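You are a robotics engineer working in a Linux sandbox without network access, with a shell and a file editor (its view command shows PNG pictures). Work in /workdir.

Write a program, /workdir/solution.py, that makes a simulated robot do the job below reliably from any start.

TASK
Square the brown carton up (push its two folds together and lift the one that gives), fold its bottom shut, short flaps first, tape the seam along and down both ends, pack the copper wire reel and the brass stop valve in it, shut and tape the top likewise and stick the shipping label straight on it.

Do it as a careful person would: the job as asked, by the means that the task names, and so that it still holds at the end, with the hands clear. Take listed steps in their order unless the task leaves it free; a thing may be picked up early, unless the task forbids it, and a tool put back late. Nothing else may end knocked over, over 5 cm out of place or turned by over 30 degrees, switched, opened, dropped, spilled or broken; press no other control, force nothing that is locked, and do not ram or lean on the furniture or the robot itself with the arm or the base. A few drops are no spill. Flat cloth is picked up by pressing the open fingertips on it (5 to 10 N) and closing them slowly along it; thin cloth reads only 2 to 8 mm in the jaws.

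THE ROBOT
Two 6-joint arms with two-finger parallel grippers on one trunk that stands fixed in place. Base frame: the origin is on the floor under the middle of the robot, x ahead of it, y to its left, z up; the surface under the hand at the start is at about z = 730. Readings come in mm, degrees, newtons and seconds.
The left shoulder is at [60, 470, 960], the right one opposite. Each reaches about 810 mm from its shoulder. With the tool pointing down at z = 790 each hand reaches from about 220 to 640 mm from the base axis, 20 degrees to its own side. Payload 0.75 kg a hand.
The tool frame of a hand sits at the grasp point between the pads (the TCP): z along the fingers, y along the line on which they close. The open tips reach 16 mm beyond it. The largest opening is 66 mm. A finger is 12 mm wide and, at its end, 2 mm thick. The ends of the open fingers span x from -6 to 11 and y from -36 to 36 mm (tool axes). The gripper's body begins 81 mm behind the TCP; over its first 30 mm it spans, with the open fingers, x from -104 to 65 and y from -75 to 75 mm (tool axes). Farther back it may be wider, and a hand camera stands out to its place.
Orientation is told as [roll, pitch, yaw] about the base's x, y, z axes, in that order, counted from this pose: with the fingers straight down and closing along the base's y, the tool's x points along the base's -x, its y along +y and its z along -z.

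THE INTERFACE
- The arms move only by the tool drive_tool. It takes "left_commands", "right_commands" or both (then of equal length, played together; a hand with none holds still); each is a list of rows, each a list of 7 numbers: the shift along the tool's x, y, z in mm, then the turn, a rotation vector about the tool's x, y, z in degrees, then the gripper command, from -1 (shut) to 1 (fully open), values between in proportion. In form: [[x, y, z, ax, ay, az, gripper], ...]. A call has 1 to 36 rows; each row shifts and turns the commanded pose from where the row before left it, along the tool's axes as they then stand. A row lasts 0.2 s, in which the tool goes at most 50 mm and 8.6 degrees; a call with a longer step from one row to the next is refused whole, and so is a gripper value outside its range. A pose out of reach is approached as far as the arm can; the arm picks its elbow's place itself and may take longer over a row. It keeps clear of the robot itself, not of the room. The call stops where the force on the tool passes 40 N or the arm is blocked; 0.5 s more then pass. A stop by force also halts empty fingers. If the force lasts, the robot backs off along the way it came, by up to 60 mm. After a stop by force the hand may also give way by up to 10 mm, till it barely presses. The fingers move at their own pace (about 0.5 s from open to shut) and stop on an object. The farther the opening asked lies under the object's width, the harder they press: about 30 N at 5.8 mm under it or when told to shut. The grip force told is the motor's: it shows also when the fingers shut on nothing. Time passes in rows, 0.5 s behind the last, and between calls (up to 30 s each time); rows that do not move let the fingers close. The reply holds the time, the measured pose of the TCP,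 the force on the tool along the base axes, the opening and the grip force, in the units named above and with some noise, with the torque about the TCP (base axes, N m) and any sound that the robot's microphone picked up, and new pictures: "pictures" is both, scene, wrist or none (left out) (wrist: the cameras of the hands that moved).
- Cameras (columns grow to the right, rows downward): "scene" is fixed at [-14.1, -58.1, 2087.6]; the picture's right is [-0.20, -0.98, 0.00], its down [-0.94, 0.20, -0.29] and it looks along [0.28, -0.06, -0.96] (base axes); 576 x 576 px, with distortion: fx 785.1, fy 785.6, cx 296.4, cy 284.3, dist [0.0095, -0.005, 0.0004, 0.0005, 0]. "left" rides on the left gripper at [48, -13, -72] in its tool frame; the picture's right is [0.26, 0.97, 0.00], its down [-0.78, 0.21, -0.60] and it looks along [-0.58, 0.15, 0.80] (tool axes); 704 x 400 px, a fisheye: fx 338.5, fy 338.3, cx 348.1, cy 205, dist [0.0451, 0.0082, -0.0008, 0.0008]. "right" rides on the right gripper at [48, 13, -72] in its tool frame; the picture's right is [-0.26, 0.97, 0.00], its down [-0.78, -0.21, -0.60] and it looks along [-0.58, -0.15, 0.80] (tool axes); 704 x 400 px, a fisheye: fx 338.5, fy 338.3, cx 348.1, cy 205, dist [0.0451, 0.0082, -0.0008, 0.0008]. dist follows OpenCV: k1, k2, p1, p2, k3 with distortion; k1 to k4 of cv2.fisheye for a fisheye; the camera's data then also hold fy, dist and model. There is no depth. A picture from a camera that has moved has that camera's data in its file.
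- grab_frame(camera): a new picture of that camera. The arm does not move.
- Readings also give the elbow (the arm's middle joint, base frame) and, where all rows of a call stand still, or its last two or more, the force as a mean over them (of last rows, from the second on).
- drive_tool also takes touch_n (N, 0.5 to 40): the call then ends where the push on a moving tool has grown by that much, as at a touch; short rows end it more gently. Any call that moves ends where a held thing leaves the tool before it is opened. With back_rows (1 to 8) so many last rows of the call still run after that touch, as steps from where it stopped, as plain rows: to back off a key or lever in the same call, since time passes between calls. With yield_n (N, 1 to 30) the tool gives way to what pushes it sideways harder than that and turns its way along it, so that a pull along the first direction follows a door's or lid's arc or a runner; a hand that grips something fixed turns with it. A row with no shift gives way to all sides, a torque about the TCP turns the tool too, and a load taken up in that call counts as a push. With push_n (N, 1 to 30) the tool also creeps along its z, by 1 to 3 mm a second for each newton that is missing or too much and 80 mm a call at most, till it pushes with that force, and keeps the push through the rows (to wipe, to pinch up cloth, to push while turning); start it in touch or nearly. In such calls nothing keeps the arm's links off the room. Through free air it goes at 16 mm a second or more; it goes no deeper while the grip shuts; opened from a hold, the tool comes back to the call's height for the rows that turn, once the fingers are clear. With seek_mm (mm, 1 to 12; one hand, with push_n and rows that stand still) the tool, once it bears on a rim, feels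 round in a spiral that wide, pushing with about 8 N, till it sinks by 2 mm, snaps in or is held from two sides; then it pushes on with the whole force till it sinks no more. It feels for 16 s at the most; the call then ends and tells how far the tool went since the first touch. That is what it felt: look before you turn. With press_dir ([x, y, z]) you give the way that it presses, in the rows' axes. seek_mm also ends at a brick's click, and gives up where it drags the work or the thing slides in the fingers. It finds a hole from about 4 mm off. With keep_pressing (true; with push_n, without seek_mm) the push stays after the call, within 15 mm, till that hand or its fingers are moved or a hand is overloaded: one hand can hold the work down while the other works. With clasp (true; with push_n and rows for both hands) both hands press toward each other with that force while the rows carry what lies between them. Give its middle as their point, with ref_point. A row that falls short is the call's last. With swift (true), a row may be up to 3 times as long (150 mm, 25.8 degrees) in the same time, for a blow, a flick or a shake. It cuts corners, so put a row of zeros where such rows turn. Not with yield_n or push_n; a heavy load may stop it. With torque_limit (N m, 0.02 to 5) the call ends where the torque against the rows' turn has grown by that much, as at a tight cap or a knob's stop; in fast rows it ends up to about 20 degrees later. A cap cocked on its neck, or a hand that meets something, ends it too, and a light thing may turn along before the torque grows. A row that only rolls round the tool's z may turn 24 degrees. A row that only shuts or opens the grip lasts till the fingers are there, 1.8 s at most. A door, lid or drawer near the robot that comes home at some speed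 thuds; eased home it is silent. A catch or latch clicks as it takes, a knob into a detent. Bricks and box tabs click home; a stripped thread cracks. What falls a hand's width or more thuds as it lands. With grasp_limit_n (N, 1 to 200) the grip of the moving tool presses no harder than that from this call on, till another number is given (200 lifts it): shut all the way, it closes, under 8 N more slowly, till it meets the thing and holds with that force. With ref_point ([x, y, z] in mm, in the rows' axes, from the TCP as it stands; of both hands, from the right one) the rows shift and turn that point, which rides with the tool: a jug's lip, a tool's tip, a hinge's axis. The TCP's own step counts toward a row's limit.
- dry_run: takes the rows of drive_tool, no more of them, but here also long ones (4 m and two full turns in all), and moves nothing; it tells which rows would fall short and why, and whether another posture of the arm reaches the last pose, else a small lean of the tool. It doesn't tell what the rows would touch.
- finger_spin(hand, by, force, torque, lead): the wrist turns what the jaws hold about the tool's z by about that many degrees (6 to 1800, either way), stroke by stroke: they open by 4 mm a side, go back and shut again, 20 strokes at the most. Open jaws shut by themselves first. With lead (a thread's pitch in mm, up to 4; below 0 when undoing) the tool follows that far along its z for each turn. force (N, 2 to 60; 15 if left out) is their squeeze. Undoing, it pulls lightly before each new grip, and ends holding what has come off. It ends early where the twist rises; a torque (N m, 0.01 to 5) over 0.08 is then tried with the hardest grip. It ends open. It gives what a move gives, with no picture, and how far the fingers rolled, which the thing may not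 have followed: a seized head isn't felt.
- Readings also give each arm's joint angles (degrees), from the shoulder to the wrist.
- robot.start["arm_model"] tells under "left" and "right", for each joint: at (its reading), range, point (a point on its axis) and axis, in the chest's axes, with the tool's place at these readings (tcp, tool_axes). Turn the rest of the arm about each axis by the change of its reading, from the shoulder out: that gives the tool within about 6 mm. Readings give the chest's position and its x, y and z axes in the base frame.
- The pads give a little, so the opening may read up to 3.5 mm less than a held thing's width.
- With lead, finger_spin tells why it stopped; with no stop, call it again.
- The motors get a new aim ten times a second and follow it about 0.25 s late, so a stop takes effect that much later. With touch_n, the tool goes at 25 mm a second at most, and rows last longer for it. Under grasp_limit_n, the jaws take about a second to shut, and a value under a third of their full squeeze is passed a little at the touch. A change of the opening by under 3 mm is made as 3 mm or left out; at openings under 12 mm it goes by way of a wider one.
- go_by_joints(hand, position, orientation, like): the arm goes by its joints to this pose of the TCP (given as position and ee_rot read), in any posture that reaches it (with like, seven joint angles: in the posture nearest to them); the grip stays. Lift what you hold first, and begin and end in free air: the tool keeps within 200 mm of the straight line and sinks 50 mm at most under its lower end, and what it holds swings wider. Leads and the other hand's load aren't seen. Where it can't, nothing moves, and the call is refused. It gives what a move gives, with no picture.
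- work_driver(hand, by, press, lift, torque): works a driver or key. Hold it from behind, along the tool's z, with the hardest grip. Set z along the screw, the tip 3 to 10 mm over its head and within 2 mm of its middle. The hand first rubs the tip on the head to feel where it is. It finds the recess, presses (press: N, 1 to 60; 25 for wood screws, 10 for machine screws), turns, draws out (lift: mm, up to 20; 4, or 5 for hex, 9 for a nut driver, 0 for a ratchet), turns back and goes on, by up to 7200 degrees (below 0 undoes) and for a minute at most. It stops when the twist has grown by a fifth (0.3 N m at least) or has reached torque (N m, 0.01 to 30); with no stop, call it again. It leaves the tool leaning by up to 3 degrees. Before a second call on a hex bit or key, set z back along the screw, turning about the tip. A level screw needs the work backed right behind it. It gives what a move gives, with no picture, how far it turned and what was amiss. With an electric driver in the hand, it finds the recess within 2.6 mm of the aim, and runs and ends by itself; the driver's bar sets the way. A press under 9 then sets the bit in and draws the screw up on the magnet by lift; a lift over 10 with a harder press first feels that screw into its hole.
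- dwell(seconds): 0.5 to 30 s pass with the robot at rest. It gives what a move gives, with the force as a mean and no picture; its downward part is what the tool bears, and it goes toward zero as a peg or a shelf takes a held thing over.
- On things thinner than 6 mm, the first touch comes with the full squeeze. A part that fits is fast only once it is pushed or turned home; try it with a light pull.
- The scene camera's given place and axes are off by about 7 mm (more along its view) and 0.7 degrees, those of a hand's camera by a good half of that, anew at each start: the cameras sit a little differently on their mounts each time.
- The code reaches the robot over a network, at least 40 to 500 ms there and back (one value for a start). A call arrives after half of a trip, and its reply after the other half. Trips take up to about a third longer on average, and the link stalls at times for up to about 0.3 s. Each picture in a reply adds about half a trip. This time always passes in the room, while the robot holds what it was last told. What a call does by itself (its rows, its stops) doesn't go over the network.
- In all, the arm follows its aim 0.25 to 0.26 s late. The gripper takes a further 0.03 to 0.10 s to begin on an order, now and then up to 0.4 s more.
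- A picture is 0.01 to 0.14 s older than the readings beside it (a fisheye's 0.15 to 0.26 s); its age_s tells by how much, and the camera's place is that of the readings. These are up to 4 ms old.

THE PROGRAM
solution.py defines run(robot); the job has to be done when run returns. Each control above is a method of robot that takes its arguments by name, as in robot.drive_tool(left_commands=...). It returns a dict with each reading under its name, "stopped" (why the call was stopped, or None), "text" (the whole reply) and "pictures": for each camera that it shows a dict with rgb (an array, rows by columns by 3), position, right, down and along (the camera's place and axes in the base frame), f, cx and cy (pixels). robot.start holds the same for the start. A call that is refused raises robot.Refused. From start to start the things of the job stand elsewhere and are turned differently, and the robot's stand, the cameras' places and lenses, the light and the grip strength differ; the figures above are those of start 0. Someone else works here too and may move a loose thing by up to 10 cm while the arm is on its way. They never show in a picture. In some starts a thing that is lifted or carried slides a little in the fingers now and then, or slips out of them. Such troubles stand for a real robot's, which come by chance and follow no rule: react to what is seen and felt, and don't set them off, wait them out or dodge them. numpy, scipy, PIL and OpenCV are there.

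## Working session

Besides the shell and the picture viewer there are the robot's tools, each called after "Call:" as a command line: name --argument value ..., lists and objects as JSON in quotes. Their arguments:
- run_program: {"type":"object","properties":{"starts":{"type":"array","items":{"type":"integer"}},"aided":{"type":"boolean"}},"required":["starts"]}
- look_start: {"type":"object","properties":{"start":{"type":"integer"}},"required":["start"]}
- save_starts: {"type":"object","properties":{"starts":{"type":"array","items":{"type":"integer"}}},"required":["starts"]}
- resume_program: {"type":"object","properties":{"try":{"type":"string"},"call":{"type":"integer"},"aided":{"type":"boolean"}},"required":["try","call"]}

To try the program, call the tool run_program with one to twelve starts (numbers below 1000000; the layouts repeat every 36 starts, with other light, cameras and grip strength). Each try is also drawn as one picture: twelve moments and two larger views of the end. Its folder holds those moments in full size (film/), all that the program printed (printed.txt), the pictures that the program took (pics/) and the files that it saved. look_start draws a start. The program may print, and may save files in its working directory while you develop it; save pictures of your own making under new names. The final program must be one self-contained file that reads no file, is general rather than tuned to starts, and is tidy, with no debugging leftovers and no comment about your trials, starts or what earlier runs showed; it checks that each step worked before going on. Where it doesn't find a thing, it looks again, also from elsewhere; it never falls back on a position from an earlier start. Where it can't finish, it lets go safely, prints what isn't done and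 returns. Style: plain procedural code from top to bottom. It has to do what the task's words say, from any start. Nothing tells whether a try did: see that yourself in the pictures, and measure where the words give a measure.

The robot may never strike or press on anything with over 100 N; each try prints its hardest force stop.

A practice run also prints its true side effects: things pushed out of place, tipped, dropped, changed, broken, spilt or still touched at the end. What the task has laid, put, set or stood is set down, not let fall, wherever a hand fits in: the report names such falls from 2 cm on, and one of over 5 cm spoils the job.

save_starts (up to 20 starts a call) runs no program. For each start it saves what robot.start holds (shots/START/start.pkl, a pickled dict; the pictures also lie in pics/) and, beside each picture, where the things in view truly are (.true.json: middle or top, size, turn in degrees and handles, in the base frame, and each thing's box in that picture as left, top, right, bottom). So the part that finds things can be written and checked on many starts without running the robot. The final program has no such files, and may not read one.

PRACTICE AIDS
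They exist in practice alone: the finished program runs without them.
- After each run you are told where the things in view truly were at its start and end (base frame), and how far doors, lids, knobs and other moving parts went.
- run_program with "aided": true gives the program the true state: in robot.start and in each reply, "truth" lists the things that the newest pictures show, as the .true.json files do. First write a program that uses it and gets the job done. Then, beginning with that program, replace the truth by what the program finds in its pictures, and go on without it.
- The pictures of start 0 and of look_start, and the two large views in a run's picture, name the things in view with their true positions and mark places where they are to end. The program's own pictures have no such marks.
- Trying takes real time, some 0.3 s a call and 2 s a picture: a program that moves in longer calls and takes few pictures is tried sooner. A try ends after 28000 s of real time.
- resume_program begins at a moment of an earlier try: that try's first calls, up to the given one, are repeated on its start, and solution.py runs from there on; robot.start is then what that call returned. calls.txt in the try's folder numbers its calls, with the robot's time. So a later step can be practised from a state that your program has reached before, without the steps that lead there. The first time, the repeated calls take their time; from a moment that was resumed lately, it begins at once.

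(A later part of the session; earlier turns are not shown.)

```bash
cd /workdir; cat src/d_plan.py
```

```text
# ---------------------------------------------------------------- the things
# The standing carton has its own axes: x along its seam, from the middle of its foot. Its sides, each with a flap,
# are numbered: 0 the far end, 1 the near end, 2 the left side, 3 the right side.

THINGS = {}  # the place of each thing
GOODS = {"reel": 53, "valve": 31}  # what is to be packed, and the width of its top rim
GOODS_LOAD = 2, 30 * Z  # their weight, and where it hangs on the tool
BODIES = {"flat carton": [((75, 0, 7), (374, 254, 14))], "reel": [((0, 0, 19), (50, 50, 38))],
          "valve": [((0, 0, 14), (72, 28, 28)), ((0, 0, 35), (30, 30, 12))],
          "gun": [((-89, -17, 29), (130, 22, 34)), ((36, 8, 29), (100, 100, 58)), ((118, -38, 28), (72, 52, 56))],
          "label": [((0, 26, 37), (120, 118, 75)), ((0, 0, 73), (76, 114, 6))]}
UPSIDE_DOWN, UPRIGHT = 126.5, 52.5  # how high the middle of the walls stands
LABEL_Y = 31  # the label goes this far left of the seam
FIRM_X = 285  # from here on there is surely table
NEAREST_Y = 62  # a thing that lies farther right is in the way of the standing carton


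def own(place, points):
    """Points that are given in a thing's own axes, in the base frame."""
    return place[:3] + np.array(points, float) @ rot(Z, place[3]).T


def body_points(name):
    return [shell(*np.column_stack([np.subtract(middle, np.divide(size, 2)), np.add(middle, np.divide(size, 2))]).ravel())
            for middle, size in BODIES[name]]


def note(name, place):
    THINGS[name] = place
    ROOM[name] = [solid(own(place, middle), size, rot(Z, place[3])) for middle, size in BODIES[name]]


def side_of(place, waist, side, shear=0):
    """The middle of a flap's hinge, and the way from there into the carton."""
    s = 1 - 2 * (side % 2)
    middle, inward = (112 * s * X, -s * heading(shear)) if side < 2 else (77 * s * heading(90 + shear), -s * Y)
    return own(place, middle + (waist + (46.5 if side < 2 else 50.5)) * Z), rot(Z, place[3]) @ inward


# ---------------------------------------------------------------- the ways of the hands

FOLD_EDGE = np.array([-3, 0, 16.0])  # the edge of the fingertips that bears on a fold
OFF_MIDDLE = 16  # the folds are held this much toward the bottom flaps
OPENING = [  # shear, squeeze, slope of the diagonal, height, lean of each hand, share of the way to where it is to stand
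    (2, 15, 0, 0, 65, 65, 0), (10, 15, 4, 12, 65, 65, 0), (20, 14, 9, 28, 65, 65, 0), (40, 11, 16, 50, 60, 65, 0),
    (60, 8, 24, 68, 60, 65, 0), (75, 6, 15, 100, 42, 52, 0), (85, 6, 0, 150, 28, 40, 0.3), (105, 6, 0, 185, 22, 42, 0.7),
    (135, 6, 0, 215, 20, 44, 1), (135, 12, 0, 230, 20, 44, 1), (135, 12, 0, 245, 15, 15, 1)]
GUN_GRIP = np.array([-36, 17, 34.0]), DOWN  # the gun's pose in the tool's axes
ROLLER = np.array([141, -50.5, 28])
LEANS = {LEFT: (0, -10, -20, 10, 20, -30), RIGHT: (0, -10, -20, -30)}  # for the reel and the valve
TAIL = {UPSIDE_DOWN: 48, UPRIGHT: 44}  # how far down the end walls the tape goes; the top's must not meet the bottom's


def whole(stages):
    return sum(stages.values(), [])


def unzip(pairs):
    return [pair[0] for pair in pairs], [pair[1] for pair in pairs]


def at_folds(middle, along, up, shear, squeeze, leans, wide=0, dip=0):
    """Both hands on the two folds that are pushed together."""
    span = np.sqrt(220**2 + 150**2 + 2 * 220 * 150 * cos(shear)) + shear / 30 + wide
    turns = [frame(s * cos(lean) * along - sin(lean) * up, -s * sin(lean) * along - cos(lean) * up)
             for s, lean in zip((1, -1), leans)]
    turns[0] = rot(np.cross(Z, turns[0][:, 2]), dip) @ turns[0]
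    return [(middle - s * along * span / 2 - axes @ FOLD_EDGE - off * along, axes, s * squeeze * along)
            for s, axes, off in zip((1, -1), turns, (20 * sin(dip), 0))]


def beside_folds(flat, height, wide):
    return at_folds(own(flat, [75, -OFF_MIDDLE, 4.6 + height]), heading(flat[3]), Z, 2, 0, (65, 65), wide)


def opening_way(flat, stand):
    """From the first push on the folds to the carton hanging over the place where it is to stand, open and overbent."""
    start, way = own(flat, [75, -OFF_MIDDLE, 4]), []
    for shear, squeeze, slope, height, *leans, share in OPENING:
        along = heading(flat[3] + share * (-90 - flat[3]))
        way.append(at_folds(start + share * (stand[:3] - start) * [1, 1, 0] + height * Z, cos(slope) * along + sin(slope) * Z,
                            cos(slope) * Z - sin(slope) * along, shear, squeeze, leans))
    return way


def standing_way(place):
    """Turns the open carton bottom up, sets it down and lets it spring back."""
    over, along = place[:3] + 253 * Z, heading(place[3] - 141)
    up, seat = np.cross(Z, along), place[:3] + (UPSIDE_DOWN + OFF_MIDDLE) * Z
    return ([at_folds(over, -Y, rot(Y, roll) @ Z, 135, 12, (15 - roll / 9,) * 2) for roll in (45, 90)],
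            [at_folds(seat + height * Z, along, up, 135, 10, (-8, 8), 0, dip) for height, dip in ((50, 0), (15, 9), (1, 9))],
            [at_folds(seat + height * Z, along, up, shear, 0, (-8, 8), 0, dip)
             for shear, height, dip in ((135, 1, 9), (105, 1, 9), (88, 10, 15), (85, 90, 20))])


def drag_way(flat, goal, points):
    """Upright fingers that press on points of the flat carton and slide it to the goal."""
    places = np.linspace(flat, goal, 5)
    rows = [(flat, 90, 0), (flat, 20, 0), (flat, 10, 3), *[(place, 10, 10) for place in places], (goal, 10, 0), (goal, 90, 0)]
    turns = {hand: rot(np.cross(Z, SHOULDER[hand][0] - flat[:3]), 7) @ DOWN for hand in points}
    return {hand: [(own(place, [*point, height]) - turns[hand] @ TIP, turns[hand], -press * Z) for place, height, press in rows]
            for hand, point in points.items()}


def inner_finger(hinge, inward, tip, slope, turn, push):
    """The hand across a wall, pointing out of the carton, with the tip of its inner finger at a point."""
    axes = frame(-cos(slope) * inward - sin(slope) * Z, turn * np.cross(Z, inward))
    tip = hinge + tip[0] * inward + tip[1] * Z - 33 * (sin(slope) * inward - cos(slope) * Z)
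    return tip - axes @ TIP, axes, -push * Z


def short_flap_way(hinge, inward, turn):
    """Folds an end flap in with the back of the inner finger; then the jaws straddle the wall and overbend it."""
    way = []
    for angle, reach, slope, off, push in ((0, 58, 50, 32, 0), (0, 58, 55, 8, 0), (0, 58, 55, 0, 3), (15, 58, 55, 0, 5),
                                           (30, 58, 55, 0, 6), (50, 58, 65, 0, 6), (70, 52, 75, 0, 7), (90, 48, 80, 0, 8)):
        along, out = np.array([sin(angle), cos(angle)]), np.array([-cos(angle), sin(angle)])
        flank = np.array([cos(slope - 20), sin(slope - 20)])
        tip = reach * along if angle + slope > 110 else 76 * along - (76 - reach) * flank + off * flank[::-1] * [-1, 1]
        way.append(inner_finger(hinge, inward, tip + 2 * out + 2 * np.array([-sin(slope), cos(slope)]), slope, turn, push))
    return way + [inner_finger(hinge, inward, tip, slope, turn, push)
                  for tip, slope, push in (((45.5, -28), 80, 8), ((52, 30), 75, 0), ((60, 100), 70, 0))]


def long_flaps_way(place, waist, shear, angles):
    """Both hands fold the side flaps in, from the angles at which they stand; in the last row they let go."""
    way = []
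    for share, off, push in ((0, 35, 0), (0, 6, 0), (0.15, 0, 2), (0.35, 0, 4), (0.55, 0, 5), (0.75, 0, 7), (1, 0, 8), (1, 0, 11),
                             (1, 70, 0)):
        way.append([])
        for side, first, x in zip((2, 3), np.minimum(angles, 45), (-60, -46)):
            hinge, inward = side_of(place, waist, side, shear)
            angle = first + share * (90 - first)
            out = sin(angle) * Z - cos(angle) * inward
            tip = hinge + x * heading(place[3]) + 58 * (cos(angle) * Z + sin(angle) * inward) + (2 + off) * out
            way[-1].append((*stick(tip, azimuth(inward), 30 + min(angle, 0) / 2), -push * out))
    return way


def spread_way(place):
    """Both hands bend the side flaps of the top outward."""
    way = []
    for angle, off, push in ((0, 40, 0), (0, 6, 0), (10, 0, 2), (25, 0, 3), (40, 0, 4), (55, 0, 4), (40, 0, 0), (25, 0, 0),
                             (20, 40, 0)):
        way.append([])
        for side in (2, 3):
            hinge, inward = side_of(place, UPRIGHT, side)
            rim = hinge + 76 * (cos(angle) * Z - sin(angle) * inward) + 2 * (sin(angle) * Z + cos(angle) * inward)
            flank, up = cos(35) * inward - sin(35) * Z, cos(35) * Z + sin(35) * inward
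            tip = rim + 18 * flank + off * up + 6 * (sin(55) * inward + cos(55) * Z)
            way[-1].append((*stick(tip, azimuth(inward), 55), -push * up))
    return way


def gun_lifting_way(gun, grip, shift):
    """From the gun lying flat to the gun on edge in the air. Its nose bears on the table till it is on edge;
    first it slides there by a shift of its place."""
    way = []
    for roll, pitch, lift, share in ((0, 0, 0, 0), (5, 5, 0, 0.1), (15, 8, 0, 1), (35, 17, 0, 1), (55, 25, 0, 1), (75, 33, 0, 1),
                                     (90, 38, 0, 1), (90, 38, 20, 1), (90, 38, 130, 1)):
        axes, foot = rot(Z, gun[3] + share * shift[3]) @ rot(Y, pitch) @ rot(X, roll), ROLLER * [1, 1, 0]
        origin = own(gun, foot) + share * shift[:3] + (lift + 11 * np.sqrt(1 - min(axes[2, 2]**2, 1))) * Z - axes @ foot
        way.append((origin - axes @ grip[1].T @ grip[0], axes @ grip[1].T))
    return way


def strip_way(place, waist, grip, pry=22):
    """The stages of laying a strip from the far end to the near one. To press the roller on a wall the hand rolls
    by pry against the handle, for the jaws bear the more twist the farther they are pried open."""
    top, onward, low = own(place, (waist + 52.5) * Z), -heading(place[3]), -TAIL[waist]
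    stages = dict(  # the roller along the seam and over the top, the gun's lean, the push along the seam and down, the roll
        coming=[(-165, 30, 15, 0, 0, 0), (-150, low, 15, 0, 0, 0), (-135, low, 12, 0, 0, 0)],
        starting=[(-126.5, low, 12, 5, 0, -pry)],
        rising=[(-126.5, -10, 12, 5, 0, -pry - 3), (-127, -8, 12, 1, 0, 0), (-128, 2, 14, 1, 0, 0), (-125, 12, 17, 0, 0, 0),
                (-116, 18, 20, 0, 0, 0), (-106, 18, 25, 0, 0, 0)],
        first=[(-102, 12.5, 27, 0, 5, 0), (-60, 12.5, 35, 0, 6, 0), (-30, 12.5, 40, 0, 6, 0)],
        second=[(40, 12.5, 45, 0, 7, 0), (100, 12.5, 45, 0, 7, 0)],
        rounding=[(112, 12.5, 50, 0, 4, 0), (122, 12.5, 57, 0, 0, 0), (134, 5, 58, 0, 0, 0), (137, -12, 58, 0, 0, 0)],
        bearing=[(128, -12, 58, -5, 0, pry)],
        falling=[(128, low, 58, -5, 0, pry + 3)],
        cutting=[(128, low, lean, -5, 0, pry + 3) for lean in (48, 43, 38, 32)],
        leaving=[(128, low, 44, 0, 0, 0), (158, low, 44, 0, 0, 0), (160, 50, 35, 0, 0, 0)])

    def waypoint(along, height, lean, push, press, roll):
        axes = frame(np.cross(Z, onward), -cos(lean) * Z - sin(lean) * onward) @ grip[1].T
        return (top + along * onward + height * Z - axes @ (grip[0] + grip[1] @ ROLLER), rot(np.cross(Z, onward), roll) @ axes,
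                push * onward - press * Z)

    return {name: [waypoint(*row) for row in stage] for name, stage in stages.items()}


def holding_way(place, waist):
    """The stages of the left hand, which holds the flaps shut ahead of the roller and the carton still behind it."""
    stages = dict(ahead=[(-60, 12, 11, 5), (-60, -11, 11, 5), (-60, -11, 5, 9)],
                  yielding=[(-60, -11, 13, 0), (-60, 60, 30, 0), (-20, 90, 30, 0)],
                  behind=[(30, 60, 30, 0), (30, 0, 20, 0), (30, 0, 5, 3), (30, 0, 5, 13)], leaving=[(30, 0, 15, 0), (30, 130, 85, 0)])
    return {name: [(*stick(own(place, [x, y, waist + 52.5 + z]), place[3] - 90, 30), -press * Z) for x, y, z, press in stage]
            for name, stage in stages.items()}


def clasp(pivot, yaw, turned, squeeze=0, off=0):
    """Both hands on the side walls: the left one is a pivot, the open right one turns the top toward the robot."""
    across, pair = heading(yaw + 90), []
    for s, angle, slope in ((1, 180, 15), (-1, 90 + turned, turned / 6)):
        down = rot(across, -angle) @ Z
        axes = frame(sin(slope) * down - s * cos(slope) * across, down)
        bearing = [2.5 - 5.5 * min(slope / 5, 1), 0, 16]
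        pair.append((pivot + s * (79 + off) * across - axes @ bearing, axes, -s * squeeze * across))
    return pair


def carrying_way(start, end, turn):
    """Takes the carton at one pivot, turns it by 0 or 90 degrees and sets it down; start and end are the pivot's places."""
    def at(pivot, height, *state):
        return clasp(pivot[:3] + height * Z, pivot[3], *state)

    first = 90 - turn
    carrying = ([at(end, TABLE + 205 - end[2], turned, 9) for turned in range(0, 91, 15)] if turn else
                [at(pivot, 20, 90, 9) for pivot in np.linspace(start, end, 4)])
    return ([at(start, 25, first, 0, 40), at(start, 0, first, 0, 8)],
            [at(start, height, first, 9) for height in (0, 0, 20)], carrying + [at(end, 15, 90, 9)],
            [at(end, -2, 90, 9), at(end, -2, 90), at(end, 0, 90, 0, 10), at(end, 20, 90, 0, 40)])


def shifted(place, point):
    return np.r_[own(place, point), place[3]]


def shifting_way(place, work, waist):
    return carrying_way(shifted(place, (waist + 40) * Z), shifted(work, (waist + 40) * Z), 0)


def tipping_way(place, work):
    """From bottom up to lying on the near end, a little short of the work place."""
    return carrying_way(shifted(place, (UPSIDE_DOWN + 18) * Z), shifted(work, [-30, 0, 114]), 90)


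def righting_way(place, work):
    """From lying on the near end to upright at the work place."""
    return carrying_way(shifted(place, [41, 0, 164]), shifted(work, [-50, 0, UPRIGHT + 41]), 90)


def grasp_way(foot, turn, lean, heights=(85, 20, 0)):
    """The hand comes down on the top rim of the reel or the valve, which stands at foot."""
    axes = rot(Z, turn) @ rot(Y, lean) @ DOWN
    return [(foot[:3] + (30.5 + height) * Z - axes @ TIP, axes) for height in heights]


def pinch(tip, toward):
    """The left hand on the end of the label, which runs toward an azimuth; the hand itself stands askew to it."""
    axes = stick(tip, toward, 22, 90)[1]
    axes = axes @ rot(Y, -18)
    return tip - axes @ TIP, axes


def peeling_way(label):
    """The left hand comes to the overhanging end of the label, and draws the label off the feeder."""
    return [pinch(own(label, [0, y - 57, z + 75]), label[3] + 90)
            for y, z in ((-25, 60), (-15, 8), (-5, 2), (15, -4), (0, 0), (-25, 6), (-60, 20), (-100, 45), (-100, 120))]


def label_way(place):
    """The left hand lowers the label, far end first, and in the last three rows draws back from under it."""
    return [pinch(own(place, [x, LABEL_Y, UPRIGHT + 52.5 + z]), place[3])
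            for x, z in ((-22, 110), (-22, 66), (-22, 56), (-29, 42), (-36, 26), (-40, 12), (-41, 6), (-41, 13), (-64, 15), (-68, 70))]


def dabbing_way(place):
    """The right hand presses the label on spot by spot; on the third spot it waits for the left one to let go."""
    spots = [(x, 0) for x in (46, 19, -8, -21, -34, -48, 5, 32, 57)] + [(x, y) for y in (28, -28) for x in range(-48, 58, 21)]
    rows = [(46, 0, 70, 0)] + [(x, y, z, press) for x, y in spots for z, press in ((12, 0), (0, 5), (0, 5), (12, 0))]
    return [(*stick(own(place, [x, LABEL_Y + y, UPRIGHT + 55.5 + z]), place[3] + 90, 55), -press * Z) for x, y, z, press in rows]


# ---------------------------------------------------------------- choosing places

AMPLE = 25


def follow(hand, way):
    """Joint angles along a way, in the posture that stays farthest from the limits, and how far that is in mm."""
    first, runs = inverse(hand, way[0]), []
    for q in () if first is None else (first, flipped(first)):
        run = [q]
        for pose in way[1:]:
            run.append(inverse(hand, pose, run[-1]))
            if run[-1] is None:
                return None, -1
        steady = 100 - np.abs(np.diff(run, axis=0, prepend=[q])).max()
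        runs.append((run, 4 * min(np.min(run - LOWEST), np.min(HIGHEST - run), np.abs(run)[:, 4].min(), steady, 15)))
    return max(runs, key=lambda pair: pair[1], default=(None, -1))


def margins(hand, way, width, solids, carried=()):
    """How much room an arm has along a way: to the limits of its joints, of its reach, and to the solids."""
    yield 604 - max(norm(pose[0] - 200 * pose[1][:, 2] - SHOULDER[hand][0]) for pose in way)
    run, slack = follow(hand, way)
    yield slack
    for q in run or ():
        yield gap(*outline(hand, q, width, list(carried)), solids)


def pair_margins(pairs, widths, solids):
    for hand, way, width in zip(HANDS, unzip(pairs), widths):
        yield from margins(hand, way, width, solids)


def roomiest(options, room_for, ample):
    """The first option that leaves ample room, or else the one that leaves the most; and how much that is."""
    most, chosen = 0, None
    for option in options:
        least = ample
        for margin in room_for(option):
            least = min(least, margin)
            if least <= most:
                break
        if least > most:
            most, chosen = least, option
        if most >= ample:
            break
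    return chosen, most


def choose(options, room_for, purpose, ample=AMPLE):
    chosen, _ = roomiest(options, room_for, ample)
    if chosen is None:
        raise Trouble(f"there is no room {purpose}")
    return chosen


def entry(hand, way):
    """The joint angles from which a hand can follow a way."""
    run, slack = follow(hand, way)
    if slack <= 0:
        raise Trouble(f"a place is out of the {hand} hand's reach")
    return run[0]


def approach(left=None, right=None):
    """Brings the hands to where their ways begin."""
    travel(*[way and entry(hand, way) for hand, way in zip(HANDS, (left, right))])


def by_nearness(places, near, weights=(1, 1, 0, 4)):
    return places[np.argsort(norm((places - near) * weights), kind="stable")]


def carried_gun(grip):
    return [part @ grip[1].T + grip[0] for part in body_points("gun")]


def best_lifting_way(gun, grip):
    def room_for(way):
        yield from margins(RIGHT, way, 20, obstacles("table", "gun", "unknown"))
        yield from (margin + 15 for margin in margins(RIGHT, way[2:], 20, obstacles("table", "gun"), carried_gun(grip)))

    shifts = by_nearness(grid(np.arange(-100, 30, 25), np.arange(0, 250, 30), [0], np.arange(0, -41, -10)), np.zeros(4))
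    return choose([gun_lifting_way(gun, grip, shift) for shift in shifts], room_for, "to lift the gun")


def end_flap_margins(place, waist, solids):
    for side in (0, 1):
        yield max(min(margins(RIGHT, short_flap_way(*side_of(place, waist, side), turn), 66, solids)) for turn in (1, -1))


def work_margins(place, waist):
    """The room for all that is done to the carton at a place, with that side up."""
    solids = obstacles("table", "beam", "flat carton", "carton")
    yield from (place[0] - FIRM_X - 90, gap(own(place, shell(-114, 114, -79, 79, 0, 100)), 0, solids) + 5)
    yield from margins(LEFT, whole(holding_way(place, waist)), 0, solids)
    yield from margins(RIGHT, whole(strip_way(place, waist, GUN_GRIP)), 20, solids, carried_gun(GUN_GRIP))
    yield from pair_margins(long_flaps_way(place, waist, 0, (0, 0)), (0, 0), solids)
    if waist == UPSIDE_DOWN:
        yield from pair_margins(sum(tipping_way(place, place), []), (0, 50), solids)
    else:
        yield from margins(LEFT, label_way(place), 10, solids)
        yield from (margin + 6 for margin in margins(LEFT, label_way(place), 10, ROOM["beam"]))


def work_place(waist):
    places = grid(np.arange(FIRM_X + 115, 470, 15), np.arange(-200, -30, 15), [TABLE], [-5, 0, 5, 10])
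    return choose(by_nearness(places, [415, -110, TABLE, 0]), lambda place: work_margins(place, waist), "for the carton")


def standing_place(work):
    """Where the carton is first stood up and has its end flaps folded."""
    solids = obstacles("table", "flat carton", "carton")

    def room_for(place):
        yield gap(own(place, shell(-150, 150, -85, 85, 0, 100)), 0, solids) + 5
        yield from pair_margins(sum(standing_way(place), []), (40, 40), solids)
        place = place + [0, 0, 0, 6]
        yield from end_flap_margins(place, UPSIDE_DOWN, solids)
        yield from pair_margins(sum(shifting_way(place, work, UPSIDE_DOWN), []), (0, 50), solids)

    places = grid(np.arange(FIRM_X + 95, 450, 15), np.arange(-230, -30, 15), [TABLE], [15, 20, 25, 30])
    return choose(by_nearness(places, [400, -120, TABLE, 25]), room_for, "to stand the carton up", 18)


def packing_place(start):
    """Where the carton is to stand once it is turned over."""
    solids = obstacles("table", "beam", "carton")

    def room_for(place):
        yield gap(own(place, shell(-145, 114, -79, 79, 0, 100)), 0, solids) + 5
        yield from pair_margins(spread_way(place), (0, 0), solids)
        for way in righting_way(shifted(place, -6 * X), place), tipping_way(start, place):
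            yield from (margin + 8 for margin in pair_margins(sum(way, []), (0, 50), solids))
        yield from end_flap_margins(place, UPRIGHT, solids)
        yield from work_margins(place, UPRIGHT)

    places = grid(np.arange(FIRM_X + 115, 450, 15), np.arange(-160, -60, 10), [TABLE], [0, 5])
    return choose(by_nearness(places, [FIRM_X + 115, -142, TABLE, 5]), room_for, "to pack the carton", 16)


def best_grasp(hand, foot, leans, solids):
    """The turn and the lean with which a hand best comes down on a thing at foot, and the room that it has."""
    def room_for(option):
        way = grasp_way(foot, *option)
        q = inverse(hand, way[-1])
        yield -1 if q is None else 500 * (0.985 - strain(hand, q, GOODS_LOAD))
        yield from margins(hand, way, 66, solids)

    bearing = azimuth(foot[:3] - SHOULDER[hand][0])
    options = [(bearing + s * turn, lean) for lean in leans for turn in range(0, 170, 24) for s in (1, -1)[:1 + (turn > 0)]]
    return roomiest(options, room_for, 15)


def relay_place(name, lean):
    """Where the left hand, with this lean, can set a thing down for the right one to take it; None if nowhere."""
    solids = obstacles("table", name)

    def room_for(foot):
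        yield gap(foot[:3] + 20 * Z, 38, solids)
        yield best_grasp(RIGHT, foot, LEANS[RIGHT], solids)[1]
        yield best_grasp(LEFT, foot, [lean], solids)[1]

    feet = grid(np.arange(FIRM_X + 30, 430, 15), np.arange(NEAREST_Y + 5 - 24 * ("carton" in ROOM), 145, 12), [TABLE], [0])
    return roomiest(by_nearness(feet, feet[0] + [0, 14, 0, 0]), room_for, 13)[0]


def squaring_margins(flat, stand, solids):
    yield from own(flat, [[-120, -OFF_MIDDLE, 0], [270, -OFF_MIDDLE, 0]])[:, 0] - FIRM_X
    yield from pair_margins([beside_folds(flat, 60, 20), beside_folds(flat, 0, 20)] + opening_way(flat, stand), (40, 40), solids)


def squaring_place(flat, stand):
    """The nearest place to square the flat carton up, to which it can be slid without meeting anything."""
    solids, points = obstacles("table", "flat carton"), shell(-112, 262, -127, 127, 7, 7)
    now = min(gap(own(flat, points), 0, solids), 10)

    def room_for(goal):
        yield AMPLE * (own(goal, points)[:, 1].max() <= max(own(flat, points)[:, 1].max(), THINGS["label"][1]))
        for place in np.linspace(goal, flat, 5)[:-1]:
            yield 15 + gap(own(place, points), 0, solids) - now
        yield from squaring_margins(goal, stand, solids)

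    places = grid(np.arange(310, 470, 10), np.arange(-220, 30, 10), [TABLE], np.arange(-115, -60, 5))
    return choose(by_nearness(places, flat, (1, 1, 0, 3)), room_for, "to square the carton", 15)
```

```bash
cd /workdir; cat src/e_look.py; cat src/dev.py; cat t27.py; python3 t27.py 090 carton 330 337 left right
```

```text
# ---------------------------------------------------------------- looking

SURVEY = [[29, -12, 131, 108, 23, 11], [24, 30, 73, 25, 72, -91], [49, 9, 107, -51, 64, -85], [25, -17, 131, -52, 46, -83],
          [-11, -8, 107, 32, 74, -26], [-43, 1, 130, 68, 97, -23], [-1, 18, 76, 39, 93, 32], [22, 34, 54, 3, 83, 34],
          [36, 36, 52, 27, 88, 44]]
ASIDE = [0, -10, 95, 0, 85, 0]
LEAST_SCORE = {"flat carton": 0.38, "reel": 0.45, "valve": 0.42, "gun": 0.5, "label": 0.55}
CARTON = {}  # the standing carton: its place, waist, shear, the angles of its upper flaps, whether it is lying or taped


def look_around(swing=0):
    """Pictures of the whole table from all sides; swing turns the first joint, for other views than before."""
    views = []
    for k, q in enumerate(np.add(SURVEY, swing * np.eye(6)[0])):
        if min(gap(*outline(hand, q), obstacles()) for hand in HANDS) > 20:
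            travel(q, q)
            views += photograph(*HANDS, *["scene"] * (k in (4, 5)))
    return views


def viewpoint(hand, target, eyes):
    """Joint angles at which a hand's camera looks at the target between the open jaws, from the first eye that it can."""
    lens, sight = np.array([48, -13 * SIDE[hand], -72]), frame([-0.44, 0.11 * SIDE[hand], 0.91], X)
    turns = [(target + eye, frame(-eye, -Z) @ rot(Z, roll) @ sight.T) for eye in eyes for roll in (0, 30, -30, 60, -60, 180)]
    pose = choose([(eye - axes @ lens, axes) for eye, axes in turns],
                  lambda pose: margins(hand, [pose], 66, obstacles()), "to look from")
    return entry(hand, [pose])


def look_at(target, swing=0, hands=HANDS, height=230):
    """Pictures of a place by the hands, each from the side of its shoulder, and by the scene camera."""
    goals = {}
    for hand in hands:
        home = heading(azimuth(SHOULDER[hand][0] - target) - SIDE[hand] * swing)
        goals[hand] = viewpoint(hand, target, [reach * home + height * Z for reach in (170, 220, 280, 340, 420, 500)])
        set_jaws(hand, 66, 0)
    travel(**goals)
    return photograph(*hands, "scene")


def spot(name, views):
    """Searches the views for a thing, first where it was, and notes where it is."""
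    views = [dict(view, free=blot(view["free"].copy(), view, corners(ROOM.get("carton", ())))) for view in views]
    searches = [(THINGS[name], (16, 16), 10), (THINGS[name], (110, 110), REGIONS[name][2])] if name in THINGS else []
    for near, span, swing in searches + [REGIONS[name]]:
        place, score = search(views, SHAPES[name], np.array(near, float), span, swing, 9 if name in ("reel", "valve") else 11)
        if score > LEAST_SCORE[name]:
            note(name, place)
            return True
    return False


def find(name, views):
    """Where a thing is, by these views or else by more."""
    if not spot(name, views) and not any(spot(name, look_around(swing)) for swing in (-8, 8)):
        raise Trouble(f"the {name} is nowhere to be seen")
    return THINGS[name]


def has_moved(name, views):
    """Whether the views fail to show a thing where it was; if they show it elsewhere, that is noted."""
    before = THINGS[name]
    return not spot(name, views) or norm(THINGS[name][:2] - before[:2]) > 6


def plates(waist, shear, flaps, lying=False):
    """The wall, the upper flap and the lower flap of each side, in the carton's own axes."""
    sides = []
    for side, angle in enumerate(flaps):
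        hinge, inward = side_of(np.zeros(4), waist, side, shear)
        length, height = (146, 93) if side < 2 else (216, 101)
        sides.append([solid(hinge - height / 2 * Z, (4, length + 8, height), frame(Z, inward))])
        for start, up, bend in ((hinge, Z, angle), (hinge - height * Z, -Z, 0 if waist == UPSIDE_DOWN else 90)):
            along = cos(bend) * up + sin(bend) * inward
            sides[-1].append(solid(start + 38 * along, (4, length, 76), frame(along, cos(bend) * inward - sin(bend) * up)))
    turn = rot(Y, -90 * lying)
    return [[(turn @ (middle - waist * Z) + (114 if lying else waist) * Z, turn @ axes, half) for middle, axes, half in side]
            for side in sides]


def note_carton(**found):
    CARTON.update(found)
    place = CARTON["place"]
    blocks = sum(plates(CARTON["waist"], CARTON["shear"], CARTON["flaps"], CARTON["lying"]), [])
    ROOM["carton"] = [(own(place, middle), rot(Z, place[3]) @ axes, half) for middle, axes, half in blocks]


def carton_shape(state, only=None):
    """The edges of the carton's plates; of one upper flap only, if a side is named."""
    sides = plates(state["waist"], state["shear"], state["flaps"], state["lying"])
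    segments = [middle + (np.array(segment)[:, ::-1] * half) @ axes.T
                for middle, axes, half in (sum(sides, []) if only is None else sides[only][1:2])
                for face in (1, -1) for segment in rectangle(-1, 1, -1, 1, face)[:4 if only is None else 3]]
    return [lines(1, segments, 12 if only is None else 6)], [(middle, axes, half + 0.3) for middle, axes, half in sum(sides, [])]


def measure_carton(views, sides=()):
    """Fits the carton's place, its shear and the angles of some upper flaps to the views; tells whether it is there."""
    def best(expected, changes, shape_for, blur):
        scores = [agreement(views, shape_for(expected + change), state["place"][None], blur)[0] for change in changes]
        return expected + changes[np.argmax(scores - 0.002 * np.abs(changes))]

    state = dict(CARTON, flaps=CARTON["flaps"].copy())
    state["place"], score = max((search(views, carton_shape(state), state["place"], *extent)
                                 for extent in (((16, 16), 8), ((110, 110), 20, 11))), key=lambda pair: pair[1])
    for coarse, blur in ((True, 2), (False, 0.8)):
        if state["shear"]:
            state["shear"] = best(state["shear"], np.arange(-24, 25, 3) if coarse else np.arange(-4, 5),
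                                  lambda shear: carton_shape(dict(state, shear=shear)), blur)
        for side in sides:
            changes = np.arange(-45, 106, 3) - state["flaps"][side] if coarse else np.arange(-4, 5)
            state["flaps"][side] = best(state["flaps"][side], changes, lambda angle: carton_shape(
                dict(state, flaps=np.where(np.arange(4) == side, angle, state["flaps"])), side), blur)
        state["place"], score = refine(views, carton_shape(state), state["place"], 2 * blur, blur)
    STATE["score"] = score
    if score > 0.22:
        note_carton(**state)
    return score > 0.22


def look_at_carton(*sides):
    for swing in (0, 25, -20):
        views = look_at(own(CARTON["place"], (CARTON["waist"] + 50) * Z), swing)
        if measure_carton(views, sides):
            return views
    raise Trouble("the carton is not as it should be")


def look_inside():
    """Which of the reel and the valve stand in the open carton, and how far along it."""
    place, found = CARTON["place"], {}
    set_jaws(RIGHT, 66, 0)
    travel(ASIDE, viewpoint(RIGHT, place[:3], grid([0], [-10, -40], [300, 330])))
    views = photograph(RIGHT)
    for name in GOODS:
        foot, score = search(views, SHAPES[name], place + [0, 0, 8, 0], (85, 50), REGIONS[name][2], 9)
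        STATE["score " + name] = score
        if score > LEAST_SCORE[name]:
            found[name] = (foot - place)[:3] @ heading(place[3])
            ROOM.pop(name, None)
    return found


def look_at_ends():
    """Pictures of both end walls of the carton."""
    views, place = [], CARTON["place"]
    for s in (1, -1):
        eyes = [rot(Z, place[3]) @ [s * x, -y, z] for x, y, z in ((90, 120, 130), (70, 150, 160), (60, 200, 200), (50, 260, 220))]
        travel(right=viewpoint(RIGHT, own(place, [114 * s, 0, CARTON["waist"] + 20]), eyes))
        views += photograph(RIGHT)
    return views


def tape_shown(views, tail):
    """Whether the views show tape, against the card beside it, all along the seam and so far down both ends."""
    top = CARTON["waist"] + 52.5
    seam = [((x, 0, top), Z) for x in range(-104, 105, 13)] + [((114 * s, 0, top - z), s * X) for s in (1, -1) for z in (10, 29, tail)]
    points, normals = (np.array(part, float) for part in zip(*seam))
    spots = own(CARTON["place"], points[:, None] + np.array([-12, 12, -42, 42])[:, None] * Y)
    contrast = np.zeros(len(points))
    for view in views:
        pixels = project(view, spots)
        facing = (unit(view["pose"][0] - spots[:, 0]) * (normals @ rot(Z, CARTON["place"][3]).T)).sum(1) > 0.25
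        warmth = sample(brightness(view), pixels) @ [1, 0, -1]
        seen = facing & sample(view["free"], pixels).all(1)
        contrast = np.maximum(contrast, seen * (warmth[:, :2].min(1) - warmth[:, 2:].mean(1)))
    STATE["contrast"] = contrast
    return contrast.min() > 0.07


# ================================================================ DEV
import sys, builtins, pickle, glob, os, time, traceback, base64, zlib
np.set_printoptions(precision=0, suppress=True, linewidth=200)
DEV = {'log': [], 'truth': {}, 'moves': 0, 'marks': [], 'cases': [], 'stop': None, 'resume': None}
def say(*a): print(*a, file=open('say.txt', 'a'))
_call = call
def _note(r, control):
    for t in r.get('truth') or []:
        o = DEV['truth'].get(t['name']); held = [ARM[h].get('held') for h in HANDS]
        if o and t['name'] in NAMES.values() and not any(NAMES.get(n) == t['name'] for n in held) and o.get('call') == DEV['moves'] - 1 and norm(np.subtract(t['centre'], o['centre'])) > 8:
            near = min(norm(np.array(STATE['reply'][h + '_position']) - t['centre']) for h in HANDS)
            if t['name'] != 'brown carton' or min(ARM[h]['jaws'] for h in HANDS) > 60: say(f"!! moved #{DEV['moves']} {t['name']} {o['centre']} {o['yaw']} -> {t['centre']} {t['yaw']} tilt {t['tilt']} hand {near:.0f}")
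    for t in r.get('truth') or []: DEV['truth'][t['name'].replace('brown carton ', '')] = dict(t, call=DEV['moves'], t=r.get('time_s', STATE.get('reply', r).get('time_s')))
    DEV['log'].append(dict({k: v for k, v in r.items() if k not in ('pictures', 'arm_model')}, control=control, arm={h: dict(ARM[h]) for h in HANDS}, errors=STATE.get('errors'),
                           carton=pickle.loads(pickle.dumps(CARTON)), pics={k: {a: b for a, b in v.items() if a != 'rgb'} for k, v in (r.get('pictures') or {}).items()}))
def call(control, **arguments):
    r = _call(control, **arguments)
    DEV['moves'] += 1
    _note(r, control)
    if r.get('stopped') or (r.get('heard') or '').replace('rip', '').strip(', ') or 'out of reach' in r.get('text', ''): say(f"   #{DEV['moves']} t{r['time_s']}", (r.get('stopped') or '')[:120], r.get('heard') or '', *[l for l in r['text'].split('\n') if 'out of reach' in l])
    return r
def twist(): return np.array(STATE['reply']['right_ft_torque']) @ forward(RIGHT, joints(RIGHT))[1][:, 2]
def T(n): return DEV['truth'][n]
def dump():
    pickle.dump({k: DEV[k] for k in ('log', 'marks', 'cases', 'truth')}, open('log.pkl', 'wb'))
def checkpoint(tag):
    s = {k: v for k, v in STATE.items() if k not in ('robot', 'reply')}
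    pickle.dump(dict(STATE=s, ARM=ARM, ROOM=ROOM, THINGS=THINGS, CARTON=CARTON, truth=DEV['truth'], moves=DEV['moves'], tag=tag), open(f'cp_{tag}.pkl', 'wb'))
    say(f"== {tag} call {DEV['moves']} t{STATE['reply']['time_s']}")
def restore(robot, blob):
    d = pickle.loads(zlib.decompress(base64.b64decode(blob)))
    STATE.update(d['STATE'], robot=robot, reply=robot.start)
    for k, v in (('ARM', ARM), ('ROOM', ROOM), ('THINGS', THINGS), ('CARTON', CARTON)): v.clear(); v.update(d[k])
    DEV.update(truth=d['truth'], moves=d['moves'])
    if CARTON: CARTON.setdefault('taped', False)
    return d['tag']
NAMES = {'flat carton': 'brown carton', 'gun': 'red tape gun', 'reel': 'copper wire reel', 'valve': 'brass stop valve', 'label': 'shipping label'}
def true_carton(tr=None, state=None):
    tr = tr or DEV['truth']; state = state or CARTON
    f, b = np.array(tr['brown carton']['centre']), np.array(tr['back wall']['centre']); O = (f + b) / 2
    end = 'bottom' if state['waist'] == UPSIDE_DOWN else 'top'
    if state['lying']: return dict(place=np.r_[O[:2], TABLE, wrap(azimuth(f - b) - 90, 180)], shear=0, flaps=np.full(4, 90.), z=O[2])
    yaw = wrap(tr['brown carton']['yaw'], 180); flaps = np.zeros(4)
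    for n in ('left', 'right', 'front', 'back'):
        t = tr.get(f'{n} {end} flap')
        if t is None: continue
        d = (t['pivot'] - O) @ rot(Z, yaw); flaps[int(d[0] < 0) if n in ('left', 'right') else 2 + int(d[1] < 0)] = t['now']
    return dict(place=np.r_[O[:2], TABLE, yaw], shear=wrap(azimuth(f - b) - yaw - 90, 180), flaps=flaps, z=O[2])
def brief(c): return f"{c['place'][[0, 1]].round(1).tolist()} yaw {c['place'][3]:.1f} sh {c['shear']:.0f} fl {np.array(c['flaps'])}" + (f" z{c['z'] - TABLE:.0f}" if 'z' in c else '')
_measure = globals().get('measure_carton')
def measure_carton(views, sides=()):
    ok = _measure(views, sides); o = f"   seen {ok} {brief(CARTON)} sc {STATE.get('score', 0):.2f}"
    if DEV['truth']:
        t = true_carton(); o += f" err {(CARTON['place'] - t['place'])[[0, 1, 3]].round(1).tolist()} true sh {t['shear']:.0f} {t['flaps']} z{t['z'] - TABLE:.0f}"
    say(o); return ok
_spot = spot
def spot(name, views):
    ok = _spot(name, views); t = DEV['truth'].get(NAMES[name])
    say(f"   spot {name} {ok and THINGS[name][[0, 1, 3]]}", f"err {np.r_[THINGS[name][:2] - t['centre'][:2], wrap(THINGS[name][3] - t['yaw'], 180)].round(1).tolist()}" if ok and t else '', f"sc {STATE.get('score', 0):.2f}")
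    return ok
_search = search
def search(*a, **k):
    r = _search(*a, **k); STATE['score'] = r[1]; return r
_roomiest = roomiest
def roomiest(*a):
    r = _roomiest(*a); STATE['margin'] = r[1]; return r
def traced(name, after=lambda r, *a: ''):
    f = globals()[name]
    def g(*a, **k):
        r = f(*a, **k); say(f"   {name} #{DEV['moves']}", after(r, *a)); return r
    globals()[name] = g
traced('work_place', lambda r, *a: f"{r[[0, 1, 3]]} m{STATE['margin']:.0f}")
traced('squaring_place', lambda r, *a: f"{r[[0, 1, 3]]} m{STATE['margin']:.0f}")
traced('standing_place', lambda r, *a: f"{r[[0, 1, 3]]} m{STATE['margin']:.0f}")
traced('packing_place', lambda r, *a: f"{r[[0, 1, 3]]} m{STATE['margin']:.0f}")
traced('relay_place', lambda r, *a: f"{r if r is None else r[[0, 1, 3]]} m{STATE['margin']:.0f}")
traced('tape_shown', lambda r, *a: (100 * STATE['contrast']))
traced('stick_label', lambda r, *a: f"{STATE['label'][0].round(1).tolist()} sc {STATE['label'][1]:.2f} true {T('shipping label')['centre']} {T('shipping label')['yaw']}" if DEV['truth'] else STATE['label'])
STEPS[-1] = (STEPS[-1][0], stick_label)
traced('span', lambda r: f"{r:.1f}")
traced('feel_table', lambda r, *a: STATE['errors'][[8, 26]].round(1).tolist())
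for _n in ('slide', 'take_gun', 'lay_strip', 'put_gun_back', 'pick', 'set_down', 'carry'): traced(_n, lambda r, *a: f"w {opening(LEFT)} {opening(RIGHT)}")
traced('look_inside', lambda r, *a: f"{ {k: round(v) for k, v in r.items()} } {[round(STATE.get('score ' + n, 0), 2) for n in ('reel', 'valve')]} true {[(T(NAMES[n])['centre'], T(NAMES[n])['tilt']) for n in ('reel', 'valve')] if DEV['truth'] else ''}")
_let_go = let_go
traced('press_on_wall', lambda r, *a: f"T{twist():.2f} w{opening(RIGHT)} {STATE['sounds']}")
def print(*a, **k):
    if k: return builtins.print(*a, **k)
    e = sys.exc_info()[1]
    if e is None: return
    say('!!', str(e)[:110], [(f.name, f.lineno) for f in traceback.extract_tb(e.__traceback__) if f.name not in ('g', 'play', 'call')][1:])
    DEV['troubles'] = DEV.get('troubles', 0) + 1
    checkpoint(f"t{DEV['troubles']}"); dump()
    if DEV['troubles'] > DEV.get('most', 3): raise KeyboardInterrupt
def run(robot):
    _note(robot.start, 'start')
    first = restore(robot, DEV['resume']) if DEV['resume'] else (wake(robot), 0)[1]
    try:
        if 'exp' in globals(): exp(first); raise KeyboardInterrupt
        if isinstance(first, str): first = STATE['step']; _let_go(); take_stock()
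        for k, (words, step) in enumerate(STEPS):
            if k < first: continue
            STATE['step'] = k; checkpoint(k)
            if k == DEV['stop']: break
            if not accomplish(step): say('FAIL', words); break
        else: travel(ASIDE, ASIDE); checkpoint(len(STEPS))
    except BaseException as e: say('ERR', repr(e), [(f.name, f.lineno) for f in traceback.extract_tb(e.__traceback__)][1:]); checkpoint('err')
    finally: dump()
exec(open('/workdir/off.py').read())
run=glob.glob(f'/workdir/runs/{sys.argv[1]}*')[0];D=pickle.load(open(run+'/log.pkl','rb'));name=sys.argv[2]
first=min(pickle.load(open(f,'rb'))['moves'] for f in glob.glob(run+'/cp_*.pkl'));first=first if first>2 else 0
for i,r in enumerate(D['log']):
    if not int(sys.argv[3])<=i+first<=int(sys.argv[4]): continue
    t=[t for t in r.get('truth') or [] if name in t['name']]
    print(i+first,r['control'],r.get('time_s'),*[f"{h[0]}{np.array(r[h+'_position']).round()} F{np.array(r[h+'_force']).round()} w{r[h+'_gripper_width']}" for h in sys.argv[5:] if h+'_position' in r],t and (t[0]['centre'],t[0]['yaw'],t[0]['tilt']),r.get('heard') or '',r.get('stopped') or '')
330 grab_frame None ([395.0, -45.0, 782.0], 0.0, 90)  
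331 grab_frame None ([395.0, -45.0, 782.0], 0.0, 90)  
332 grab_frame None ([395.0, -45.0, 782.0], 0.0, 90)  
333 drive_tool 956.1 l[323.  28. 869.] F[-3.  4.  2.] w0.0 r[ 345. -271.  877.] F[2. 0. 3.] w0.0 ([395.0, -45.0, 782.0], 0.0, 90)  
334 drive_tool 961.2 l[354. -51. 883.] F[ 3. -1.  0.] w0.0 r[ 366. -197.  893.] F[ 2. -3. -1.] w0.0 ([410.0, -48.0, 782.0], 0.0, 90)  stopped in row 21 (left hand): the force on the tool passed its limit at 41 N (the readings are from after the stop); the commanded pose is now the measured one
335 go_by_joints 962.2 l[357. -49. 884.] F[ 1. -1. -1.] w0.0 r[ 366. -197.  893.] F[ 3. -1. -0.] w0.0 ([410.0, -48.0, 782.0], 0.0, 90)  
336 go_by_joints 963.2 l[357. -49. 884.] F[ 2. -1. -0.] w0.0 r[ 367. -199.  893.] F[ 0. -2. -2.] w0.0 ([410.0, -48.0, 782.0], 0.0, 90)  
337 drive_tool 966.0 l[356. -39. 944.] F[ 0. -1. -4.] w0.0 r[ 367. -199.  893.] F[ 2. -1. -2.] w0.0 ([410.0, -48.0, 782.0], 0.0, 90)  
```

```bash
cd /workdir; export OMP_NUM_THREADS=1 OPENBLAS_NUM_THREADS=1; cat off.py; ls runs | tail -3; ls runs/090_start3 runs/090_start3/film; cat runs/090_start3/say.txt | tail -32 | cut -c1-220
```

```text
"""offline helpers: exec this, then V=load(run)"""
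import glob,json,pickle,sys,time
for f in sorted(glob.glob('/workdir/src/[a-z]_*.py')): exec(compile(open(f).read(),f,'exec'))
np.set_printoptions(precision=1,suppress=True,linewidth=200)
def reset():
    adopt(np.zeros(42))
    for h in HANDS: ARM[h].update(offset=np.zeros(6),jaws=66,**EMPTY)
def load(run,errors=None):
    reset();D=pickle.load(open(f'/workdir/runs/{run}/log.pkl','rb'));V=[];truth={};pics={}
    if errors is not None: adopt(errors)
    for f in sorted(glob.glob(f'/workdir/runs/{run}/pics/*.json')):
        if 'true' in f: continue
        c=json.load(open(f));pics[(f.split('_')[-1][:-5],*np.round(c['position'],1),c['age_s'])]=f[:-5]+'.png'
    for i,r in enumerate(D['log']):
        if 'left_position' in r: STATE['reply']=r
        for t in r.get('truth') or []: truth[t['name'].replace('brown carton ','')]=t
        if r['control']!='grab_frame': continue
        for n,p in r['pics'].items():
            f=pics[(n,*np.round(p['position'],1),p['age_s'])]
            u,_,v=np.linalg.svd(np.column_stack([p['right'],p['down'],p['along']]))
            for h in HANDS: ARM[h]['carried']=r['arm'][h]['carried']
            V.append(settle_view(dict(p,rgb=cv2.imread(f)[:,:,::-1].copy(),camera=n,maps={},given=(np.array(p['position']),u@v),joints={h:read_joints(h) for h in HANDS},jaws={h:opening(h) for h in HANDS},file=f,index=i,truth=dict(truth))))
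    return V,truth
def sheet(tiles,cols,scale=1,out='/workdir/v/m.png'):
    tiles=[np.dstack([t]*3) if t.ndim==2 else t for t in tiles]
    h=max(t.shape[0] for t in tiles);w=max(t.shape[1] for t in tiles);W=np.zeros((h*((len(tiles)+cols-1)//cols),w*cols,3),np.uint8)
    for k,t in enumerate(tiles): W[k//cols*h:k//cols*h+t.shape[0],k%cols*w:k%cols*w+t.shape[1]]=t
    cv2.imwrite(out,cv2.resize(W[:,:,::-1],None,fx=scale,fy=scale,interpolation=cv2.INTER_AREA))
def state(run,tag):
    d=pickle.load(open(glob.glob(f'/workdir/runs/{run}*')[0]+f'/cp_{tag}.pkl','rb'));STATE.update(d['STATE'])
    for k,v in(('ARM',ARM),('ROOM',ROOM),('THINGS',THINGS),('CARTON',CARTON)): v.clear();v.update(d[k])
    return d
_roomiest=roomiest
def roomiest(*a):
    r=_roomiest(*a);STATE['margin']=r[1];return r
088_start3
089_start3
090_start3
runs/090_start3:
calls.txt
cp_6.pkl
cp_7.pkl
cp_8.pkl
cp_err.pkl
cp_t1.pkl
cp_t2.pkl
film
film.png
log.pkl
pics
printed.txt
say.txt
solution.py

runs/090_start3/film:
00_692s.png
01_729s.png
02_767s.png
03_810s.png
04_855s.png
05_866s.png
06_904s.png
07_944s.png
08_980s.png
09_1012s.png
10_1016s.png
11_1048s.png
   relay_place #276 [315. 103.   0.] m12
   spot valve [483.  74. 104.] err [2.0, 0.1, 2.7] sc 0.86
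   spot valve [484.  74.  96.] err [2.6, 0.1, -5.3] sc 0.93
   pick #285 w 31.1 65.8
   relay_place #285 [315. 103.   0.] m12
   set_down #290 w 47.0 65.8
   spot valve [312. 103.  98.] err [2.2, 0.0, -3.3] sc 0.73
   spot valve [312. 103. 101.] err [2.2, 0.0, -0.3] sc 0.89
   pick #299 w 47.0 31.1
   set_down #304 w 47.0 46.8
   look_inside #306 {'reel': 44, 'valve': -37} [np.float64(0.71), np.float64(0.84)] true [([441.0, -121.0, 756.0], 0), ([355.0, -119.0, 758.0], 12)]
   seen True [399.3, -119.7] yaw 0.3 sh 0 fl [  0.  -2. -26. -28.] sc 0.42 err [2.8, 1.3, 0.3] true sh -0 [  1.   0. -25. -28.] z52
== 7 call 310 t865.0
   #313 t885.5 stopped in row 3 (right hand): the held thing left the tool; the commanded pose is now the measured one 
   seen True [398.6, -119.7] yaw -0.1 sh 0 fl [  0.  87. -26. -28.] sc 0.48 err [4.1, 1.3, -0.1] true sh -0 [  1.  86. -25. -28.] z52
   seen True [398.0, -120.2] yaw -0.3 sh 0 fl [ 82.  87. -26. -28.] sc 0.48 err [4.0, 1.3, -0.3] true sh -1 [ 81.  86. -25. -28.] z52
== 8 call 332 t942.8
!! moved #334 copper wire reel [437.0, -122.0, 756.0] -130.0 -> [453.0, -125.0, 756.0] -129.0 tilt 0 hand 177
!! moved #334 brass stop valve [354.0, -120.0, 757.0] 47.0 -> [370.0, -124.0, 757.0] 48.0 tilt 10 hand 147
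   #334 t961.2 stopped in row 21 (left hand): the force on the tool passed its limit at 41 N (the readings are from after the stop); th 
!! a move was cut short (stopped in row 21 (left hand): the force on the tool passed its limit at 41 N (the readi [('tape_seam', 1697), ('fold_side_flaps', 1584), ('go', 281)]
== t1 call 336 t963.2
   seen True [414.5, -124.3] yaw 0.7 sh 0 fl [82. 87.  1.  4.] sc 0.41 err [4.0, 0.7, 0.7] true sh 0 [81. 86.  3.  4.] z52
   spot gun [ 466. -546.   -7.] err [8.2, 0.7, 0.9] sc 0.70
   spot label [564. 102. -86.] err [3.0, 1.5, 0.4] sc 0.84
!! moved #372 copper wire reel [453.0, -125.0, 756.0] -129.0 -> [469.0, -129.0, 756.0] -128.0 tilt 0 hand 175
!! moved #372 brass stop valve [370.0, -124.0, 757.0] 48.0 -> [386.0, -128.0, 757.0] 48.0 tilt 10 hand 147
   #372 t1045.4 stopped in row 16 (left hand): the force on the tool passed its limit at 41 N (the readings are from after the stop); th 
!! a move was cut short (stopped in row 16 (left hand): the force on the tool passed its limit at 41 N (the readi [('tape_seam', 1697), ('fold_side_flaps', 1584), ('go', 281)]
== t2 call 374 t1047.4
ERR KeyboardInterrupt() [('accomplish', 1884), ('print', 1999)]
== err call 374 t1047.4
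```

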